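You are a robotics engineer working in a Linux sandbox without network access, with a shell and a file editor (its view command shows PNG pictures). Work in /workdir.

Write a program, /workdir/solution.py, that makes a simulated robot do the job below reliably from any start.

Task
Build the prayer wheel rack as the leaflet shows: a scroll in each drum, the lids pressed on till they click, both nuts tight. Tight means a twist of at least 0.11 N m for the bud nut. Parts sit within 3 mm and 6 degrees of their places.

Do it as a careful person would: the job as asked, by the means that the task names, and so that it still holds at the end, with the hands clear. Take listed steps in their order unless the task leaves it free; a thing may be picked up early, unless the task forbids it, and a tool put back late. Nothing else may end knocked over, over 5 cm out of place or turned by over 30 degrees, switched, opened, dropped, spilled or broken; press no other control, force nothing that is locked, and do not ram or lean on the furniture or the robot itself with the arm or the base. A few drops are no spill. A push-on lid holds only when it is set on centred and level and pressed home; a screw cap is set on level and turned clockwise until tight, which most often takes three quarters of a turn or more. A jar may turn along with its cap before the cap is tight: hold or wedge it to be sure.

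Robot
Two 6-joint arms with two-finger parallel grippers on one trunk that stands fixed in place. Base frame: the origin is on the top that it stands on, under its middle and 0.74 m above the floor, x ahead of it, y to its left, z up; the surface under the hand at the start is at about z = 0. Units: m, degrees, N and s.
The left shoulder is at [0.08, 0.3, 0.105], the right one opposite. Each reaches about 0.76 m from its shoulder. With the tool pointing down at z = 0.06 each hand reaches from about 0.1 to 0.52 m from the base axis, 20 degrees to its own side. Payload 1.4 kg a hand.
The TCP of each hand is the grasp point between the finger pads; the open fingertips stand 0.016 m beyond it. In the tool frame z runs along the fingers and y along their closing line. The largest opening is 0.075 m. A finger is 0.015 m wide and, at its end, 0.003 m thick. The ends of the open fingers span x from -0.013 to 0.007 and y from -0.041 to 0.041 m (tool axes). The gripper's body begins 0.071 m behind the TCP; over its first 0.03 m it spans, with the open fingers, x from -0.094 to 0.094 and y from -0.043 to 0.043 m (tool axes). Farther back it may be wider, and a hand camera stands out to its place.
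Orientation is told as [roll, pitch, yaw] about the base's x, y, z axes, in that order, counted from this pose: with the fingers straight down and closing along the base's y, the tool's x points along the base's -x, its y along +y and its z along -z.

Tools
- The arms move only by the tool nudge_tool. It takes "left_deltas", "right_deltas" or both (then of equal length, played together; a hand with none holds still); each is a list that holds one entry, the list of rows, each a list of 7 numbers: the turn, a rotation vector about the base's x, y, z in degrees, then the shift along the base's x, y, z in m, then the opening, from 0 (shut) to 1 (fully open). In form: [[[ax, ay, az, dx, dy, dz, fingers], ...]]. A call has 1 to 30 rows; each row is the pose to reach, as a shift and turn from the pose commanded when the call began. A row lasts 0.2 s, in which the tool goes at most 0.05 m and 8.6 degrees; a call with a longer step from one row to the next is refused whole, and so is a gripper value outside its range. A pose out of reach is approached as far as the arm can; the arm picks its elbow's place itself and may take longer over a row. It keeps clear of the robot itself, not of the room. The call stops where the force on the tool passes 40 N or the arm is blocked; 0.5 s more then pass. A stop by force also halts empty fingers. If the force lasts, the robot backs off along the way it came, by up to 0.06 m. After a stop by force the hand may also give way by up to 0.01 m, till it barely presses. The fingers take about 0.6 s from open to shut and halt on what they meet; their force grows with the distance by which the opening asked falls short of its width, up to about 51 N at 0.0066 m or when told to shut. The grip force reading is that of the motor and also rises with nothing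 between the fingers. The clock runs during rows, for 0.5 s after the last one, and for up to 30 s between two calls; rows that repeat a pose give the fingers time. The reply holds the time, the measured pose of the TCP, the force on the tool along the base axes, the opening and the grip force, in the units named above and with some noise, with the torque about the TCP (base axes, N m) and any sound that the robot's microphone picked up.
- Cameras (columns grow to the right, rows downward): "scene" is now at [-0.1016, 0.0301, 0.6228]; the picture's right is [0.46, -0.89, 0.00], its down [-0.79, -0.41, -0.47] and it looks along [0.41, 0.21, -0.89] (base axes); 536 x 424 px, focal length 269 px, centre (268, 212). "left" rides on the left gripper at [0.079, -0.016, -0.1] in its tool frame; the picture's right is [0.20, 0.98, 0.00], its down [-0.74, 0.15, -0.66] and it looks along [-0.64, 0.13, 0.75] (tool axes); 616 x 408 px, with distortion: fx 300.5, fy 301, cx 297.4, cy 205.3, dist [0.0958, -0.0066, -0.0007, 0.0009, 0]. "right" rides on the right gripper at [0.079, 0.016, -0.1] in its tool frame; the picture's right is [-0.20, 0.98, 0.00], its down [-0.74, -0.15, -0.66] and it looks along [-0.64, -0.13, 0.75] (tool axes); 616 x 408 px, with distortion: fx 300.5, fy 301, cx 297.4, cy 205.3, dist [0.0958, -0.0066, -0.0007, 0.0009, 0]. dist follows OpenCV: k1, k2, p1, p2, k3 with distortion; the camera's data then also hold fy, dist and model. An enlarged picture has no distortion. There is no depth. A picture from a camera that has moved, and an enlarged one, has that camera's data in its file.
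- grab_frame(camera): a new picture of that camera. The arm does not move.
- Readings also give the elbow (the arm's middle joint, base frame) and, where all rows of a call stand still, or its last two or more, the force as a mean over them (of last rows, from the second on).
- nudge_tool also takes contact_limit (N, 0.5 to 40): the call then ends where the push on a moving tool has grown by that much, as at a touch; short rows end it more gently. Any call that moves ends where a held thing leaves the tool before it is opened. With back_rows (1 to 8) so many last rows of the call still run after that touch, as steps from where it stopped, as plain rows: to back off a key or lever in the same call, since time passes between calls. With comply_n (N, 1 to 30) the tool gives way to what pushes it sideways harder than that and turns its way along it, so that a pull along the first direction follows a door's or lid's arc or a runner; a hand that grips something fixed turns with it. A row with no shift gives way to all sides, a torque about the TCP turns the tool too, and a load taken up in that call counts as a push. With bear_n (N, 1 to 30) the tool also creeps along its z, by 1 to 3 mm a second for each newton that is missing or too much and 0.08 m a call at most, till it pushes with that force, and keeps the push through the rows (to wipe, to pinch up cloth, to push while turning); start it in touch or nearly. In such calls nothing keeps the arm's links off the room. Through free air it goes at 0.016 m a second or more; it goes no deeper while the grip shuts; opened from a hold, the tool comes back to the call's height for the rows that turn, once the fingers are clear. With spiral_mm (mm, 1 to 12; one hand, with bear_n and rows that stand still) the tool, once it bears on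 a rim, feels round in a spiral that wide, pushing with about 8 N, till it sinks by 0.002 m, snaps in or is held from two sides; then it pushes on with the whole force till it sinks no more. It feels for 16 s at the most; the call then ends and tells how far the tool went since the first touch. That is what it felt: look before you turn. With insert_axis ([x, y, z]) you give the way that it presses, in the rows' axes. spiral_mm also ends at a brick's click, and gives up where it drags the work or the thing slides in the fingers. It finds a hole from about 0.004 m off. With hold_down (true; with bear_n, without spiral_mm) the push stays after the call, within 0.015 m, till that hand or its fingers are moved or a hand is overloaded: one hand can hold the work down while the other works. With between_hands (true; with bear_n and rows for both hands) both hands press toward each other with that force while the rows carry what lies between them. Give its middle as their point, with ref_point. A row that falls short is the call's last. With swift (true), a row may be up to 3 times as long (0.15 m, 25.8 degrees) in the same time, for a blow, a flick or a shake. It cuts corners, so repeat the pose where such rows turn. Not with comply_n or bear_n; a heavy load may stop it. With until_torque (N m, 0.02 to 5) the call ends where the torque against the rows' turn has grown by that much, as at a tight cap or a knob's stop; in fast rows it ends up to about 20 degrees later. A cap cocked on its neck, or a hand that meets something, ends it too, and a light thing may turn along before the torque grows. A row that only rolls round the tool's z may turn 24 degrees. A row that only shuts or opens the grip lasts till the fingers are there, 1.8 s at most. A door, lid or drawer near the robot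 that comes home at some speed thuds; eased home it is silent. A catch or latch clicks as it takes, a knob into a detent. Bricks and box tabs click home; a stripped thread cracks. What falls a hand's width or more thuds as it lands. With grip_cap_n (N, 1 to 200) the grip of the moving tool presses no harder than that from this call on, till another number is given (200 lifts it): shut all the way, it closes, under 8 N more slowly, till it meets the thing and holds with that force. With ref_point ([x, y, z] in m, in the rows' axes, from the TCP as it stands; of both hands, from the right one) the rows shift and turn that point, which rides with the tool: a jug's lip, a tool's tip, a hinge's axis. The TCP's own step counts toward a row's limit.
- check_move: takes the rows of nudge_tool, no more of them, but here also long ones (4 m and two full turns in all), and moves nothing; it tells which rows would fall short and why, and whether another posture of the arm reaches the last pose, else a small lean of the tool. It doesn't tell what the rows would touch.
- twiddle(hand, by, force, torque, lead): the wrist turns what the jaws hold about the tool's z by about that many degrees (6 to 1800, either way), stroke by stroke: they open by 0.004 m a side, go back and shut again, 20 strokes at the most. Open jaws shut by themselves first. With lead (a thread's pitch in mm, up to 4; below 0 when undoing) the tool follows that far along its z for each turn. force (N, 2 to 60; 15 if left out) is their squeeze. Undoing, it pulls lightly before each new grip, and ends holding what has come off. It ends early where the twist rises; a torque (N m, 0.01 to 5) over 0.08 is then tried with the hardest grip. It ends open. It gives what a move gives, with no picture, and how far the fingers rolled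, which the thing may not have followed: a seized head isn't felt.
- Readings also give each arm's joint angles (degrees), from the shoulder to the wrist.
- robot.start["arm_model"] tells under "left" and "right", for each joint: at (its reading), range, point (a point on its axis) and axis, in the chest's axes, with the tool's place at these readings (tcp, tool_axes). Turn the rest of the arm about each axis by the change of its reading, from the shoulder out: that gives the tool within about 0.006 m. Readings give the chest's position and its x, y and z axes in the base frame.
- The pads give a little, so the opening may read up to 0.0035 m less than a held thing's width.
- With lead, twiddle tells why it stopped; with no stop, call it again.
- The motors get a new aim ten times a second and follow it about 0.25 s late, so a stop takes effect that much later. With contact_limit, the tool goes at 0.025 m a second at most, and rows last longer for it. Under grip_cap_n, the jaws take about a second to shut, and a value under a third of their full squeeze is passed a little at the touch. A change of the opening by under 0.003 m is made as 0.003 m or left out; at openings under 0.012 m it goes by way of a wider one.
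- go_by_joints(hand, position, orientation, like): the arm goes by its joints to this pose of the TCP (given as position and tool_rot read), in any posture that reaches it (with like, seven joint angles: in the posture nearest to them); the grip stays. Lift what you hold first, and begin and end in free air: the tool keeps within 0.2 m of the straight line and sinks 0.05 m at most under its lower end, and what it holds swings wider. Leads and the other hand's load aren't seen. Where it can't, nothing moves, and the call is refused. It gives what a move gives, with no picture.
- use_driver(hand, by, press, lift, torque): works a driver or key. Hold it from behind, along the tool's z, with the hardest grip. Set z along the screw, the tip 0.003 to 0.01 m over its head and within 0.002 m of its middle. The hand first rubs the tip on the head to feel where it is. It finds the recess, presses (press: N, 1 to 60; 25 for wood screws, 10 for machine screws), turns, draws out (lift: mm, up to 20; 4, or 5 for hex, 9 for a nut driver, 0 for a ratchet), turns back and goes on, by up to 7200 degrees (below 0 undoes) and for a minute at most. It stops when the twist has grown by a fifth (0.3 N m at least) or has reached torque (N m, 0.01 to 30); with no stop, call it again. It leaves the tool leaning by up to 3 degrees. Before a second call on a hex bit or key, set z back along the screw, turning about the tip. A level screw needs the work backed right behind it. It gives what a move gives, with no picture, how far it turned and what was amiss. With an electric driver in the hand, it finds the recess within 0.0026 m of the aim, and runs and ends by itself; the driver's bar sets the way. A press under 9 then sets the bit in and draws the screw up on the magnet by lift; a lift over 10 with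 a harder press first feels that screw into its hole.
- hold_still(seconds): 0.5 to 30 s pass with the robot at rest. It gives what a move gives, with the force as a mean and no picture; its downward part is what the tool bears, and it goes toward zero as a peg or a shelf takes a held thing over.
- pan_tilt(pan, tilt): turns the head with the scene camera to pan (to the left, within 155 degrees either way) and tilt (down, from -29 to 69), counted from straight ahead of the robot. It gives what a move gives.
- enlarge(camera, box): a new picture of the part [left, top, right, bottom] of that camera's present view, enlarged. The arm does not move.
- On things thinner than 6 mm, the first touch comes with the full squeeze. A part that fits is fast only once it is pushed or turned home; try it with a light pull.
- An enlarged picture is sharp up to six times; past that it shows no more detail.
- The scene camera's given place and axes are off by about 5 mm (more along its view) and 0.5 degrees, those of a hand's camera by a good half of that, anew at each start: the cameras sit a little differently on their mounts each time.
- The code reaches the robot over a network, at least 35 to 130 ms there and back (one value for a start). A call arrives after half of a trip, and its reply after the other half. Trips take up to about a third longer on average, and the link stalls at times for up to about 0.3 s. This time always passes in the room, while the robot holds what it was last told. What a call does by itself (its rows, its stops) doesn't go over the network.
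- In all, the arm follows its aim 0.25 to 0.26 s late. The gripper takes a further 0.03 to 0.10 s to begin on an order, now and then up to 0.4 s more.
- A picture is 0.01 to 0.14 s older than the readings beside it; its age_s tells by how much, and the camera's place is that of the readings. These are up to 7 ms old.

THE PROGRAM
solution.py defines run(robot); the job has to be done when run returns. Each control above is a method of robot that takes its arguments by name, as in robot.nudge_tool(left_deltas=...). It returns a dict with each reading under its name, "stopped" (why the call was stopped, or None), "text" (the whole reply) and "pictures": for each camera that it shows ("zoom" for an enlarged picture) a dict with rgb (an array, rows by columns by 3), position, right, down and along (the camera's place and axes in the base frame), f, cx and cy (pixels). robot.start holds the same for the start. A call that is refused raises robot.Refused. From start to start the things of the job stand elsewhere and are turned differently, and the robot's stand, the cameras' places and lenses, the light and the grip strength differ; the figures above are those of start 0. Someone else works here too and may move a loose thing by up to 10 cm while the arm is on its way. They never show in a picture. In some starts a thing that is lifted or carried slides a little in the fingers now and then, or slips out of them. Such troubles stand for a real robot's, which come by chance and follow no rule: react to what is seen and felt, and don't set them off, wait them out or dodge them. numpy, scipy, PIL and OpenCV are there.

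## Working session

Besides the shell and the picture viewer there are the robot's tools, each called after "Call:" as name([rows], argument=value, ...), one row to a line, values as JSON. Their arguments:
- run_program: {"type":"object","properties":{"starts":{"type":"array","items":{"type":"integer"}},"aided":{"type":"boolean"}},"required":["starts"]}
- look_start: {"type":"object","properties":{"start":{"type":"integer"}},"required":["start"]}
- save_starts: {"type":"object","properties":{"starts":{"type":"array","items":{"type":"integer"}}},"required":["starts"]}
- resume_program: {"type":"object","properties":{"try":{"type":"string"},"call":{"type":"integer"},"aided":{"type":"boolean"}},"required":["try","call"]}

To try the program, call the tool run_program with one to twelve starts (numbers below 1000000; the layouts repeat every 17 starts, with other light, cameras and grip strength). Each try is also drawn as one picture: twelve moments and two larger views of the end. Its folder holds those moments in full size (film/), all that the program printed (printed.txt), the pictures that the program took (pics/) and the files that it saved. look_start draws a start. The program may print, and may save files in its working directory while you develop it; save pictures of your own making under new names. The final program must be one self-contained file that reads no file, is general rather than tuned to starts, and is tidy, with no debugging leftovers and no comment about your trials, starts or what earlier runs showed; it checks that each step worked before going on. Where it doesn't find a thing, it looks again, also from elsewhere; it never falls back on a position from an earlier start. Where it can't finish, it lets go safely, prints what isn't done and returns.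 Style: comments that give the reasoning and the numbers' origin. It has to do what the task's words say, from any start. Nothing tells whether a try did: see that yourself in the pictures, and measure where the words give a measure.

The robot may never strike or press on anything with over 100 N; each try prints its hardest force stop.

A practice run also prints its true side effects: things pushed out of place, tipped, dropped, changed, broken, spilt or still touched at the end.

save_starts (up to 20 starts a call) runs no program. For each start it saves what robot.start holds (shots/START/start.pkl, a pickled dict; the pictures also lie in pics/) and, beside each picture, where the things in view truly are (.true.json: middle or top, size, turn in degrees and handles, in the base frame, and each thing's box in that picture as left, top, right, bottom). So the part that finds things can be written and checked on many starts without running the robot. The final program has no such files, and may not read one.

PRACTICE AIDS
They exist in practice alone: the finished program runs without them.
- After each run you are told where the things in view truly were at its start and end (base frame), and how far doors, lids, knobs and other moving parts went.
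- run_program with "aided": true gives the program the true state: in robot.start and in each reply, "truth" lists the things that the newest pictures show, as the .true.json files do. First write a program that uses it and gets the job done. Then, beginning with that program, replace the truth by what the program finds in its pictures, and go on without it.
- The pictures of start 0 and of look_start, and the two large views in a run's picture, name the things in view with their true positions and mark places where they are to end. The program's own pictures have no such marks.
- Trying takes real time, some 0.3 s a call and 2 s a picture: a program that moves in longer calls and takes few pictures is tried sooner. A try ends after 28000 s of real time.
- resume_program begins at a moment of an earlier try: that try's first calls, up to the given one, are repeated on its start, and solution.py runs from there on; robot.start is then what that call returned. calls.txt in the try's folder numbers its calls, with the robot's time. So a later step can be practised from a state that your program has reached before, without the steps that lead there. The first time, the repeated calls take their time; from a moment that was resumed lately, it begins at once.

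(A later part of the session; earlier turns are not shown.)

```bash
cd /workdir; ls; ls src dev bak; wc -l src/*.py; cat dev/x_fall.py 2>/dev/null | head -120
```

```text
bak
build.py
crop.py
dev
fake
fl
lg
mont.py
pics
res
runs
sg
shots
solution.py
src
start0
bak:
src_012
src_016
src_020
src_022
src_025
src_026pre

dev:
__pycache__
calib.pkl
calib2.pkl
collect.py
dims.py
ed.py
fake.py
fing.pkl
hooks.py
kin.py
layouts.json
lib.py
plan_test.py
slides.py
t1.py
t10.py
t11.py
t12.py
t13.py
t14.py
t15.py
t16.py
t17.py
t18.py
t19.py
t2.py
t20.py
t21.py
t22.py
t23.py
t24.py
t25.py
t26.py
t27.py
t3.py
t30.py
t31.py
t32.py
t33.py
t34.py
t35.py
t36.py
t37.py
t4.py
t40.py
t41.py
t42.py
t5.py
t50.py
t51.py
t52.py
t6.py
t60.py
t61.py
t62.py
t7.py
t8.py
t9.py
vis.py
x_drum.py
x_fall.py
x_fric.py
x_nut.py
x_probe.py
x_res.py
x_tmp.py

src:
a_geometry.py
b_vision.py
c_models.py
d_arm.py
e_world.py
f_plan.py
g_skills.py
h_job.py
   151 src/a_geometry.py
   327 src/b_vision.py
   152 src/c_models.py
   309 src/d_arm.py
   366 src/e_world.py
   432 src/f_plan.py
   343 src/g_skills.py
   219 src/h_job.py
  2299 total
TESTS={0:[('nut',84,0.01),('lid',115,0.01),('drum',5,0.13),('nut',5,0.13)],
       1:[('nut',10,0.12),('drum',85,0.01),('lid',20,0.13),('scroll',10,0.13),('bush',84,0.003)]}
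def spill(rig,name,tilt,height):
    best=None
    for part in rig.loose(name):
        if part.tilt: continue
        take_,facing=hold_costs(rig,part,part.pose()); holds=grasps(part.kind)[0]
        c=take_+np.array([(t+40)/8 for t in TILTS]+[9]*(len(holds)-len(TILTS)))*(tilt>60)
        a,g=np.unravel_index(c.argmin(),c.shape)
        if best is None or c.min()<best[0]: best=c.min(),part,rig.arms[a],holds[g],facing[a,g]
    _,part,arm,hold,facing=best
    take(rig,arm,part,hold,facing)
    spots=free_spots(rig,part) if height!='stand' else [rig.stand.pose()@shift(x,0.02*s,0.026) for x in (-0.04,0.04) for s in (-1,1)]
    for extra in (0,0.01,0.02,0.04,0.06,0.08,0.1):
        poses=np.array([shift(z=extra+(height if height!='stand' else 0.01))@spot@turn(2,y)@lying(name,s*tilt)@inv(part.local()) for spot in spots for y in YAWS for s in (1,-1)])
        Q,cost=pose_cost(arm,poses); ok=np.isfinite(cost); cost[ok]+=tightness(room(rig,arm,Q[ok],part.kind.width+0.02)-0.003)
        if np.isfinite(cost.min()): break
    T=poses[cost.argmin()]; log('SPILL',name,tilt,height,extra,cost.min(),T[:3,3])
    travel(rig,arm,arm.posture(lifted(arm,T,0.05))); arm.line(T); arm.set_fingers(part.kind.width+0.02); rise(arm,0.05); arm.set_fingers(0,20)
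    return part.kind
def show_truth(name):
    for t in DEV.truth:
        if t['name']==NAMES[name]: log('TRUTH',{k:v for k,v in t.items() if k!='box'})
def run(robot):
    rig=Rig(robot); DEV.rig=rig; prepare(rig); report(rig)
    exercise(rig,TESTS[int(rig.stand.pose()[1,3]*1e9>-1e99 and _os.getcwd()[-1] in '02468')])
def exercise(rig,tests):
    for name,tilt,height in tests:
        checkpoint(rig,'before spill '+name)
        try: spill(rig,name,tilt,height)
        except Exception as e: log('SETBACK in spill',crash())
        if tilt==85:
            try:
                recover(rig,KINDS[name]); show_truth(name); p=[p for p in rig.loose(name) if p.tilt][0]; p.put(None,p.local()@inv(p.rest)@turn(2,180),on_table(2,2),p.tilt); p.doubtful=False
                advance(rig,KINDS[name],0)
            except Exception as e: log('SETBACK in flip',crash())
        mend(rig,name)
    stow(rig); log('FINISHED')
def mend(rig,name):
    kind=KINDS[name]; troubled=True; checkpoint(rig,'spilled '+name)
    for k in range(10):
        try:
            if troubled: recover(rig,kind)
            troubled=False; show_truth(name); checkpoint(rig,'mend '+name)
            if rig.missing(name): log('MISSING',name); break
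            if not any(p.tilt or p.doubtful for p in rig.loose(name)) and not any(a.load for a in rig.arms):
                log('MENDED',name); show_truth(name); break
            advance(rig,kind,0)
        except (Setback,ValueError,IndexError) as trouble:
            log('SETBACK',trouble,'' if isinstance(trouble,Setback) else crash()); troubled=True
```

```bash
cd /workdir; cp -r src bak/src_027pre; python build.py dev/x_fall.py 2>&1 | tail -3; cat build.py; tail -5 solution.py; python -c "import ast;ast.parse(open('solution.py').read())"
```

```text
    else: src+='\n\n'+open('/workdir/dev/hooks.py').read()+''.join('\n'+open('/workdir/dev/'+f).read() for f in sys.argv[1:])
                                                                        ~~~~^^^^^^^^^^^^^^^^^^^
FileNotFoundError: [Errno 2] No such file or directory: '/workdir/dev/dev/x_fall.py'
import glob,sys,re
src=''.join(open(f).read() for f in sorted(glob.glob('/workdir/src/*.py')))
if 'final' in sys.argv: src=''.join(l for l in src.splitlines(True) if not l.rstrip().endswith('#DEV'))
else: src+='\n\n'+open('/workdir/dev/hooks.py').read()+''.join('\n'+open('/workdir/dev/'+f).read() for f in sys.argv[1:])
compile(src,'solution.py','exec'); open('/workdir/solution.py','w').write(src); print(src.count('\n'),'lines')
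            if not any(p.tilt or p.doubtful for p in rig.loose(name)) and not any(a.load for a in rig.arms):
                log('MENDED',name); show_truth(name); break
            advance(rig,kind,0)
        except (Setback,ValueError,IndexError) as trouble:
            log('SETBACK',trouble,'' if isinstance(trouble,Setback) else crash()); troubled=True
```

```bash
cd /workdir; cat src/a_geometry.py src/b_vision.py
```

```text
import contextlib
import copy
import itertools
import re

import cv2
import numpy as np
from scipy.spatial.transform import Rotation

inv, norm = np.linalg.inv, np.linalg.norm
MM = 1e-3
UP = np.array([0, 0, 1.0])


# ---------------------------------------------------------------------------------------------
# Rigid motions. A pose is a 4 x 4 matrix; a small step is (rotation vector in rad, shift in m).
# ---------------------------------------------------------------------------------------------

def unit(v):
    return v / np.maximum(norm(v, axis=-1, keepdims=True), 1e-12)


def ramp(x, lo, hi):
    return np.clip((x - lo) / (hi - lo), 0, 1)


def shift(x=0.0, y=0.0, z=0.0):
    T = np.eye(4)
    T[:3, 3] = x, y, z
    return T


def turn(axis, degrees):
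    """Rotation about axis 0, 1 or 2; an array of angles gives an array of poses."""
    a = np.radians(degrees)
    i, j = (axis + 1) % 3, (axis + 2) % 3
    T = np.zeros(np.shape(a) + (4, 4))
    T[..., axis, axis] = T[..., 3, 3] = 1
    T[..., i, i] = T[..., j, j] = np.cos(a)
    T[..., j, i] = np.sin(a)
    T[..., i, j] = -np.sin(a)
    return T


def step(d):
    T = shift(*d[3:])
    T[:3, :3] = Rotation.from_rotvec(d[:3]).as_matrix()
    return T


def gap(A, B):
    """The step, in A's axes, that leads from pose A to pose B."""
    T = inv(A) @ B
    return np.r_[Rotation.from_matrix(T[:3, :3]).as_rotvec(), T[:3, 3]]


def apply(T, P):
    return np.asarray(P, float) @ np.swapaxes(T[..., :3, :3], -1, -2) + (
        T[:3, 3] if T.ndim == 2 else T[..., None, :3, 3])


def miss(T, goal, point):
    """The turn, and the shift of a point that rides with T, that lead to the goal; in the base's axes."""
    return np.r_[Rotation.from_matrix(goal[:3, :3] @ T[:3, :3].T).as_rotvec(), apply(goal, point) - apply(T, point)]


def spread(degrees, mm):
    """Covariance of a step, from standard deviations (one number or one per axis)."""
    return np.diag(np.r_[np.radians(degrees) * np.ones(3), np.multiply(mm, MM) * np.ones(3)] ** 2)


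def moved_on(cov, T):
    """The covariance of a step, told in the axes of a pose T that rides with it."""
    A = np.kron(np.eye(2), T[:3, :3].T)
    A[3:, :3] = T[:3, :3].T @ np.cross(np.eye(3), T[:3, 3]).T
    return A @ cov @ A.T


def heading(v):
    return np.degrees(np.arctan2(v[..., 1], v[..., 0]))


# ---------------------------------------------------------------------------------------------
# Arm kinematics. The lengths are those of robot.start["arm_model"]. Joints, in degrees: base,
# shoulder, elbow, wrist pitch, wrist yaw, roll, with the same signs for both arms.
# ---------------------------------------------------------------------------------------------

SIDE = {"left": 1, "right": -1}
SHOULDER, UPPER_ARM, FOREARM, ELBOW_BEND, WRIST = 0.02, 0.264, 0.25224, 13.76, 0.074
ROLL_TO_TCP = shift(0.044, 0, 0.1662)
DOWN = turn(1, 180)  # the tool at orientation [0, 0, 0]
LIMITS = np.array([[-148, -88, 14, -88, -88, -118], [148, 118, 175, 88, 88, 118]])


def base_of(hand):
    return np.array([0.06, 0.3 * SIDE[hand], 0.105])


def links(hand, q):
    """Poses of shoulder, elbow, wrist pitch, wrist yaw and TCP; q may be an array of postures."""
    q = np.asarray(q, float).T
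    shoulder = shift(*base_of(hand)) @ turn(2, q[0]) @ shift(x=SHOULDER) @ turn(1, q[1])
    elbow = shoulder @ shift(z=UPPER_ARM) @ turn(1, q[2] - ELBOW_BEND)
    pitch = elbow @ shift(z=FOREARM) @ turn(1, q[3] + ELBOW_BEND - 180)
    yaw = pitch @ shift(z=-WRIST) @ turn(0, q[4])
    return shoulder, elbow, pitch, yaw, yaw @ turn(2, q[5]) @ DOWN @ ROLL_TO_TCP


def forward(hand, q):
    return links(hand, q)[-1]


def jacobian(hand, q):
    """The TCP's turn and shift (base axes) per radian of each joint; q may be an array of postures."""
    shoulder, elbow, pitch, yaw, tool = links(hand, q)
    joints = ((shift(*base_of(hand)) + 0 * tool, 2), (shoulder, 1), (elbow, 1), (pitch, 1), (yaw, 0), (yaw, 2))
    return np.stack([np.concatenate([T[..., :3, k], np.cross(T[..., :3, k], (tool - T)[..., :3, 3])], -1)
                     for T, k in joints], -1)


def inverse(hand, T):
    """The posture (elbow up) for a TCP pose or an array of them; NaN where out of reach."""
    T = T @ inv(ROLL_TO_TCP) @ DOWN
    c = T[..., :3, 3] - base_of(hand)
    base = heading(c)
    M = turn(2, -base) @ T
    pitch = np.arctan2(M[..., 0, 2], M[..., 2, 2])
    r = np.hypot(c[..., 0], c[..., 1]) + WRIST * np.sin(pitch) - SHOULDER
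    z = c[..., 2] + WRIST * np.cos(pitch)
    cosine = (r * r + z * z - UPPER_ARM ** 2 - FOREARM ** 2) / (2 * UPPER_ARM * FOREARM)
    bend = np.arccos(np.where(np.abs(cosine) <= 1, cosine, np.nan))
    lift = np.arctan2(r, z) - np.arctan2(FOREARM * np.sin(bend), UPPER_ARM + FOREARM * np.cos(bend))
    lift, elbow = np.degrees(lift), np.degrees(bend) + ELBOW_BEND
    return np.stack([base, lift, elbow, np.degrees(pitch) + 180 - lift - elbow,
                     np.degrees(np.arcsin(np.clip(-M[..., 1, 2], -1, 1))),
                     np.degrees(np.arctan2(M[..., 1, 0], M[..., 1, 1]))], -1)


def room_in_joints(q):
    """Degrees left to the nearest joint limit; below 0 for a posture that can't be taken."""
    return np.nan_to_num(np.minimum(q - LIMITS[0], LIMITS[1] - q).min(-1), nan=-99)


def spare_reach(q):
    """How much farther the arm would reach with its elbow straight."""
    return (UPPER_ARM + FOREARM) * (1 - np.cos(np.radians(q[..., 2] - ELBOW_BEND) / 2))


def pointing(yaw, tilt):
    """Tool orientation with a level closing line, the fingers tilted from plumb toward yaw."""
    return turn(2, yaw) @ turn(1, -np.asarray(tilt)) @ DOWN


# ---------------------------------------------------------------------------------------------
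# Pictures, and shapes whose outlines are fitted to them
# ---------------------------------------------------------------------------------------------

FAR = 3.0


def sample(image, uv):
    """Bilinear samples of an image at an array of pixel positions."""
    flat = uv.reshape(-1, 2).astype(np.float32)
    if not len(flat):
        return np.zeros(uv.shape[:-1] + image.shape[2:])
    rows = np.pad(flat, ((0, -len(flat) % 1024), (0, 0))).reshape(-1, 1024, 2)
    out = cv2.remap(image, rows, None, cv2.INTER_LINEAR, borderMode=cv2.BORDER_REPLICATE)
    return out.reshape(-1, *image.shape[2:])[:len(flat)].reshape(uv.shape[:-1] + image.shape[2:])


class View:
    """A picture with its lens, and maps (0 to 1) of where it shows which material."""

    def __init__(self, picture):
        self.picture = picture  #DEV
        self.rgb = cv2.GaussianBlur(picture["rgb"].astype(np.float32), (0, 0), 0.6)
        self.size = np.array(self.rgb.shape[1::-1])
        self.f = np.array([picture["f"], picture.get("fy", picture["f"])])
        self.centre = np.array([picture["cx"], picture["cy"]]) - 0.5  # as an index, not a corner
        self.dist = np.array(picture.get("dist", np.zeros(5)), float)
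        self.told = shift(*picture["position"])
        axes = np.array([picture["right"], picture["down"], picture["along"]]).T
        self.told[:3, :3] = Rotation.from_matrix(axes).as_matrix()
        # Ratios of the channels don't depend on the brightness. With u = log R/G, v = log G/B
        # the table is at (0.26, 0.38) give or take 0.06, grey and white near (0.05, 0.05), brass
        # and paper at v > 0.9, copper at u > 0.6, and lacquer, even with a sheen, at u > v + 0.2.
        log = np.log(self.rgb + 4)
        u, v = log[..., 0] - log[..., 1], log[..., 1] - log[..., 2]
        gold = ramp(v, 0.55, 0.9)
        self.warmth, self.robot = u + v, np.full_like(u, FAR)  # how near the robot's body is
        self.maps = {"gold": gold,
                     "copper": np.maximum(gold, ramp(u, 0.4, 0.62) * ramp(v, 0.25, 0.45)),
                     "red": ramp(u - v, 0.03, 0.22) * ramp(u, 0.08, 0.18),
                     "black": ramp(self.rgb[..., 0], 110, 70) * ramp(u + v, 0.75, 0.5),
                     "wood": ((np.abs(u - 0.28) < 0.17) & (np.abs(v - 0.42) < 0.2)).astype(np.float32)}

    def project(self, P):
        """Pixels of points given in the camera's axes."""
        depth = np.maximum(P[..., 2], 1e-3)
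        x, y = P[..., 0] / depth, P[..., 1] / depth
        k1, k2, p1, p2, _ = self.dist
        r2 = np.minimum(x * x + y * y, 4)
        k = 1 + r2 * (k1 + k2 * r2)
        return np.stack([x * k + 2 * p1 * x * y + p2 * (r2 + 2 * x * x),
                         y * k + p1 * (r2 + 2 * y * y) + 2 * p2 * x * y], -1) * self.f + self.centre

    def on_level(self, camera, uv, z):
        """Where the ray of a pixel meets the level z, or None."""
        plain = np.reshape((uv - self.centre) / self.f, (1, 1, 2))
        ray = camera[:3, :3] @ np.r_[cv2.undistortPoints(plain, np.eye(3), self.dist).ravel(), 1]
        return camera[:3, 3] + ray * (z - camera[2, 3]) / ray[2] if ray[2] < -0.1 else None

    def inside(self, uv, margin=2):
        return ((uv > margin) & (uv < self.size - 1 - margin)).all(-1)

    def shows(self, uv, depth):
        return self.inside(uv) & (sample(self.robot, uv) > depth) & (depth > 0.02)


# Each shape gives its outline as seen from an eye (points, and the outward normals of the planes
# of sight through them), and tells which points it hides from that eye. Shapes are given in mm.

class Box:
    def __init__(self, centre, size, colour="red", bevel=0):
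        self.centre, self.half = np.multiply(centre, MM), np.multiply(size, MM / 2)
        self.colour, self.bevel = colour, bevel * MM

    def outline(self, eye):
        e, core, P, N = eye - self.centre, self.half - self.bevel, [], []
        for k, a, b in itertools.product(range(3), (-1, 1), (-1, 1)):
            i, j = (k + 1) % 3, (k + 2) % 3
            if (e[i] * a > self.half[i]) != (e[j] * b > self.half[j]):
                count = max(2, round(self.half[k] / (2.5 * MM)))
                Q = np.zeros((count, 3))
                Q[:, k] = ((np.arange(count) + 0.5) / count * 2 - 1) * (core[k] - MM)
                Q[:, i], Q[:, j] = a * core[i], b * core[j]
                n = unit(np.cross(np.eye(3)[k], Q - e))
                N.append(n * np.sign(n[:, i] * a + n[:, j] * b)[:, None])
                P.append(self.centre + Q + self.bevel * N[-1])
        return np.vstack(P + [np.zeros((0, 3))]), np.vstack(N + [np.zeros((0, 3))])

    def hides(self, eye, P, grow):
        d = eye - P + 1e-12
        a, b = (self.centre - self.half - grow - P) / d, (self.centre + self.half + grow - P) / d
        near, far = np.minimum(a, b).max(1), np.maximum(a, b).min(1)
        return (far > near) & (far > 0) & (near < 1)

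    def distance(self, P):
        d = np.abs(P - self.centre) - self.half + self.bevel
        return norm(np.maximum(d, 0), axis=-1) + np.minimum(d.max(-1), 0) - self.bevel


class Turned:
    """A convex body of revolution; the profile lists (radius, height) from the bottom up. One can
    look into it from above through its bore. Its outline has a point every pitch."""

    def __init__(self, profile, colour, x=0, pitch=2, bore=0):
        self.r, self.z, self.bore = *np.transpose(profile) * MM, bore * MM
        self.centre, self.colour, self.pitch = np.array([x * MM, 0, 0]), colour, pitch * MM

    def outline(self, eye):
        e, r, z = eye - self.centre, self.r, self.z
        # Each face (bottom, the bands, top) is seen up to some angle round from the eye's side.
        # A band ends there in a straight edge; a corner ring shows between two such angles.
        n = np.vstack([[0, -1], unit(np.c_[np.diff(z), -np.diff(r)]), [0, 1]])
        cosine = (n[:, 0] * np.r_[r[0], r] - n[:, 1] * (e[2] - np.r_[z[0], z])) / np.maximum(
            n[:, 0] * norm(e[:2]), 1e-9)
        end, rows = np.arccos(np.clip(cosine, -1, 1)), []  # angle, radius, height, tangent
        for k in range(len(r)):
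            count = round(abs(end[k + 1] - end[k]) * r[k] / self.pitch)
            rows += [(end[k] + (end[k + 1] - end[k]) * (i + 0.5) / count, r[k], z[k], 0, 1, 0)
                     for i in range(count)]
            if k + 1 < len(r) and abs(cosine[k + 1]) < 1:
                dr, dz = r[k + 1] - r[k], z[k + 1] - z[k]
                count = round(np.hypot(dr, dz) / self.pitch)
                rows += [(end[k + 1], r[k] + dr * (i + 0.5) / count, z[k] + dz * (i + 0.5) / count,
                          dr, 0, dz) for i in range(count)]
        rows = np.reshape(rows, (-1, 6))
        rows = np.vstack([rows, rows * [-1, 1, 1, 1, 1, 1]])
        a = np.arctan2(e[1], e[0]) + rows[:, 0]
        out = np.c_[np.cos(a), np.sin(a), 0 * a]
        Q = rows[:, 1:2] * out + rows[:, 2:3] * UP
        N = unit(np.cross(rows[:, 3:4] * out + rows[:, 4:5] * np.cross(UP, out) + rows[:, 5:] * UP, Q - e))
        return self.centre + Q, N * np.sign(((Q - z.mean() * UP) * N).sum(1))[:, None]

    def beyond(self, p):
        """How far points, counted from its centre, lie outside the profile (negative inside)."""
        return np.hypot(p[..., 0], p[..., 1]) - np.interp(p[..., 2], self.z, self.r)

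    def hides(self, eye, P, grow):
        p, d = P - self.centre, eye - P + 1e-12
        a, b = (d[:, :2] ** 2).sum(1), (p[:, :2] * d[:, :2]).sum(1)
        root = np.sqrt(np.maximum(b * b - a * ((p[:, :2] ** 2).sum(1) - (self.r.max() + grow) ** 2), 0))
        low, high = (self.z[0] - grow - p[:, 2]) / d[:, 2], (self.z[-1] + grow - p[:, 2]) / d[:, 2]
        near = np.maximum(np.maximum((-b - root) / a, np.minimum(low, high)), 0)
        far = np.minimum(np.minimum((-b + root) / a, np.maximum(low, high)), 1)
        t = near[:, None] + (far - near)[:, None] * np.linspace(0.03, 0.97, 7)
        rays = p[:, None] + t[..., None] * d[:, None]
        solid = (self.beyond(rays) < grow) & (norm(rays[..., :2], axis=-1) > self.bore - grow)
        return (far > near) & solid.any(1)

    def distance(self, P):
        p = P - self.centre
        d = np.stack([self.beyond(p), np.maximum(self.z[0] - p[..., 2], p[..., 2] - self.z[-1])], -1)
        return norm(np.maximum(d, 0), axis=-1) + np.minimum(d.max(-1), 0)


class Ring:
    """A circle that shows as a plain edge from above (facing 1) or from below (facing -1)."""
    colour = "plain"

    def __init__(self, r, z, x=0, facing=1):
        self.r, self.centre, self.facing = r * MM, np.array([x, 0, z]) * MM, facing

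    def outline(self, eye):
        count = max(12, round(np.pi * self.r / MM)) * int((eye - self.centre)[2] * self.facing > 0)
        a = np.linspace(0, 2 * np.pi, count, endpoint=False)
        out = np.c_[np.cos(a), np.sin(a), 0 * a]
        Q = self.centre + self.r * out
        N = unit(np.cross(np.cross(UP, out), Q - eye))
        return Q, N * np.sign((N * out).sum(1))[:, None]

    def hides(self, eye, P, grow):
        return np.zeros(len(P), bool)

    def distance(self, P):
        return np.ones(P.shape[:-1])


class Wedge:
    """A length of one finger between two sections, each (z, x back, x front, y inside, y outside)."""

    def __init__(self, sections, width, side, colour):
        self.corners = np.array([[(back, inner, z), (front, inner, z), (front, outer, z), (back, outer, z)]
                                 for z, back, front, inner, outer in sections]) * MM
        self.corners[..., 1] = side * (self.corners[..., 1] + width / 2)
        a, b = self.corners
        self.middle, self.colour = self.corners.mean((0, 1)), colour
        normals = np.vstack([unit(np.cross(np.roll(a, -1, 0) - a, b - a)), UP, UP])
        points = np.vstack([a, a[0], b[0]])
        self.normals = normals * np.sign(((points - self.middle) * normals).sum(1))[:, None]
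        self.levels = (self.normals * points).sum(1)

    def outline(self, eye):
        seen, (a, b) = self.normals @ eye > self.levels, self.corners
        lines = [(a[k], b[k]) for k in range(4) if seen[k] != seen[k - 1 if k else 3]]
        lines += [(a[k], a[(k + 1) % 4]) for k in range(4) if seen[k] != seen[4] and a[0, 2] > 0.015]
        P, N = [np.zeros((0, 3))], [np.zeros((0, 3))]
        for start, end in lines:
            count = max(2, round(norm(end - start) / (1.5 * MM)))
            P.append(start + (end - start) * ((np.arange(count) + 0.5) / count)[:, None])
            n = unit(np.cross(end - start, P[-1] - eye))
            N.append(n * np.sign(((P[-1] - self.middle) * n).sum(1))[:, None])
        return np.vstack(P), np.vstack(N)

    def hides(self, eye, P, grow):
        rate = (eye - P) @ self.normals.T + 1e-12
        t = (self.levels + grow - P @ self.normals.T) / rate
        near, far = np.where(rate < 0, t, 0).max(1), np.where(rate > 0, t, 1).min(1)
        return far > np.maximum(near, 0)


def outline(shapes, T, others=()):
    """Visible outline points, normals and materials of a model that stands at T before the camera.
    others lists what may hide it, as (pose before the camera, shapes)."""
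    eye = inv(T)[:3, 3]
    pieces = [(i, *shape.outline(eye)) for i, shape in enumerate(shapes) if shape.colour]
    P, N = np.vstack([p[1] for p in pieces]), np.vstack([p[2] for p in pieces])
    owner = np.concatenate([np.full(len(p[1]), p[0]) for p in pieces])
    C = np.array([shapes[i].colour for i in owner], str)
    before, keep = P + unit(eye - P) * 2 * MM, np.ones(len(P), bool)
    behind = P + 0.5 * (P - eye) + 1.2 * MM * N  # an edge doesn't show against its own material
    for i, shape in enumerate(shapes):
        alike = (C == shape.colour) & (shape.colour in ("red", "copper", "gold"))
        keep &= (owner == i) | ~shape.hides(eye, np.where(alike[:, None], behind, before), 0.2 * MM)
    for pose, screen in others:
        far_eye, far_points = inv(pose)[:3, 3], apply(inv(pose) @ T, before)
        for shape in screen:
            keep &= ~shape.hides(far_eye, far_points, 0.6 * MM)
    return P[keep], N[keep], C[keep]


def in_pixels(view, T, P, N):
    """Outline points in the picture: pixels, normals, pixels per step of the model, and if in view."""
    points, normals, tiny = apply(T, P), N @ T[:3, :3].T, 1e-5
    uv = view.project(points)
    along = unit(view.project(points + tiny * np.cross(normals, unit(points))) - uv)
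    n = np.c_[along[:, 1], -along[:, 0]]
    rate = ((view.project(points + tiny * normals) - uv) * n).sum(1)[:, None] / tiny
    return uv, n * np.sign(rate), np.c_[np.cross(P, N), N] * np.abs(rate), view.shows(uv, points[:, 2])


def search(view, shapes, T, cov, others=(), seed=0, rounds=6, count=400):
    """Coarse pose (model to camera): an annealed random search, within the covariance cov, for the
    outline that has the model's material on its inner side and not on its outer side."""
    rng, root, colour = np.random.default_rng(seed), np.linalg.cholesky(cov), shapes[0].colour
    X = np.zeros((1, 6))
    for level in range(rounds):
        best, width = T @ step(root @ X[0]), 0.5 ** level
        P, N, C = outline(shapes, best, others if level > 1 else ())
        pick = np.flatnonzero(C == colour)
        pick = pick[::max(1, len(pick) // 120)]
        uv, n, J, shown = in_pixels(view, best, P[pick], N[pick])
        if shown.sum() < 5:
            break
        doubt = np.sqrt(np.median(((J[shown] @ root) ** 2).sum(1))) * width
        blur = max(1.0, min(0.3 * doubt, 0.2 * np.ptp(uv[shown], axis=0).min()))
        if doubt < 0.7:
            break
        image = cv2.GaussianBlur(view.maps[colour], (0, 0), 0.7 * blur)
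        X = np.vstack([X, X[rng.integers(len(X), size=count)] + rng.normal(size=(count, 6)) * width])
        D = X @ root.T
        R = T[:3, :3] @ Rotation.from_rotvec(D[:, :3]).as_matrix()
        U = view.project(P[pick] @ R.transpose(0, 2, 1) + apply(T, D[:, 3:])[:, None])
        contrast = (sample(image, U - 1.3 * blur * n) - sample(image, U + 1.3 * blur * n)) * view.inside(U, 0)
        score = contrast.sum(1) / max(shown.sum(), 0.3 * len(pick)) - 0.004 * (X ** 2).sum(1)
        X = X[np.argsort(-score)[:count // (20 if level < rounds // 2 else 60)]]
    return T @ step(root @ X[0])


def edges(view, uv, n, C, reach):
    """The four likeliest edges along each normal: their offsets in pixels and their weights."""
    d = np.arange(-reach - 3, reach + 3.01, 0.5)
    line, across = uv[:, None] + d[:, None] * n[:, None], np.c_[-n[:, 1], n[:, 0]][:, None]
    rgb = sum(sample(view.rgb, line + k * across) for k in (-1.2, 0, 1.2)) / 3
    change, light = norm(rgb[:, 8:-4] - rgb[:, 4:-8], axis=2), rgb.mean(2) + 25
    inner, outer, fits = light[:, 2:-10], light[:, 10:-2], np.ones(change.shape)
    contrast, warmth = change / np.sqrt(inner * outer), sample(view.warmth, line)
    warmer = warmth[:, 2:-10] - warmth[:, 10:-2]
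    for colour in set(C):
        k = C == colour
        if colour in view.maps:  # that material inside, and best another one outside
            m = sample(view.maps[colour], line[k])
            fits[k] = 0.25 * m[:, 1:-11] + 0.75 * np.clip(m[:, 1:-11] - m[:, 11:-1], -0.3, 1)
        if colour == "gold":  # where brass mirrors something pale, it is still the warmer side
            fits[k] = np.maximum(fits[k], 0.5 * ramp(warmer[k], 0.15, 0.45))
        if colour == "copper":  # the drum's print pales at its very edge, so copper close by will do
            fits[k] = np.maximum(fits[k], 0.4 * (1 - m[:, 11:-1]) * m.max(1).mean())
        if colour == "steel":  # greyer than what lies behind it
            fits[k] = ramp(warmer[k], 0.02, -0.12)
    weight = np.maximum(fits, 0) * contrast / (contrast + 0.12) * view.inside(line[:, 6:-6], 1)
    before, here, after = change[:, :-2], change[:, 1:-1], change[:, 2:]
    weight = weight[:, 1:-1] * ((here >= before) & (here > after))
    offset = d[7:-7] + 0.25 * (before - after) / np.minimum(before - 2 * here + after, -1e-6)
    offset += (0.4 * (outer - inner) / (outer + inner))[:, 1:-1]  # blur lets the light side grow
    best = np.argsort(-weight, 1)[:, :4]
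    return np.take_along_axis(offset, best, 1), np.take_along_axis(weight, best, 1)


def fit(view, shapes, T, prior, cov, others=()):
    """Fine pose from the edges near the outline at T, weighed against the pose prior (covariance
    cov). Returns the pose, its covariance, the share of the outline found and its point count."""
    # A seventh unknown lets blur and shading swell the whole outline by some 0.3 pixels, which
    # would otherwise pass for nearness. In close views the model's own error outweighs the pixel.
    W, reaches = np.pad(inv(cov), (0, 1)) + np.diag([0] * 6 + [0.3 ** -2]), [7, 4, 3]
    fuzz = np.clip(0.25 * MM * view.f[0] / norm(T[:3, 3]), 1, 2.5)
    for _ in range(9):
        reach = fuzz * reaches[0]
        P, N, C = outline(shapes, T, others)
        uv, n, J, shown = in_pixels(view, T, P, N)
        if shown.sum() < 8:
            return T, cov, 0.0, 0
        offset, weight = edges(view, uv[shown], n[shown], C[shown], reach)
        J, x, off_prior = np.c_[J, C != "plain"][shown], np.zeros(7), np.r_[gap(prior, T), 0]
        for sigma in np.geomspace(0.45 * reach, 0.16 * reach, 6):
            w = weight * np.exp(-0.5 * ((offset - (J @ x)[:, None]) / sigma) ** 2)
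            w /= w.sum(1, keepdims=True) + 0.08
            found = w.sum(1)
            # Neighbouring points err alike, so each counts as twice as noisy as it is.
            H = J.T @ (J * found[:, None]) / (2 * sigma) ** 2 + W
            x = np.linalg.solve(H, J.T @ (w * offset).sum(1) / (2 * sigma) ** 2 - W @ off_prior)
        T = T @ step(x[:6])
        if np.abs(J[:, :6] @ x[:6]).max() < 0.3 * reach:  # settled at this reach
            reaches.pop(0)
            if not reaches:
                break
    fit.last = dict(P=P[shown], M=N[shown], C=C[shown], J=J, w=found, swell=x[6], sigma=sigma, res=(w * offset).sum(1) / np.maximum(found, 1e-9) - J @ x)  #DEV
    return T, inv(H)[:6, :6], found.mean(), len(found)
```

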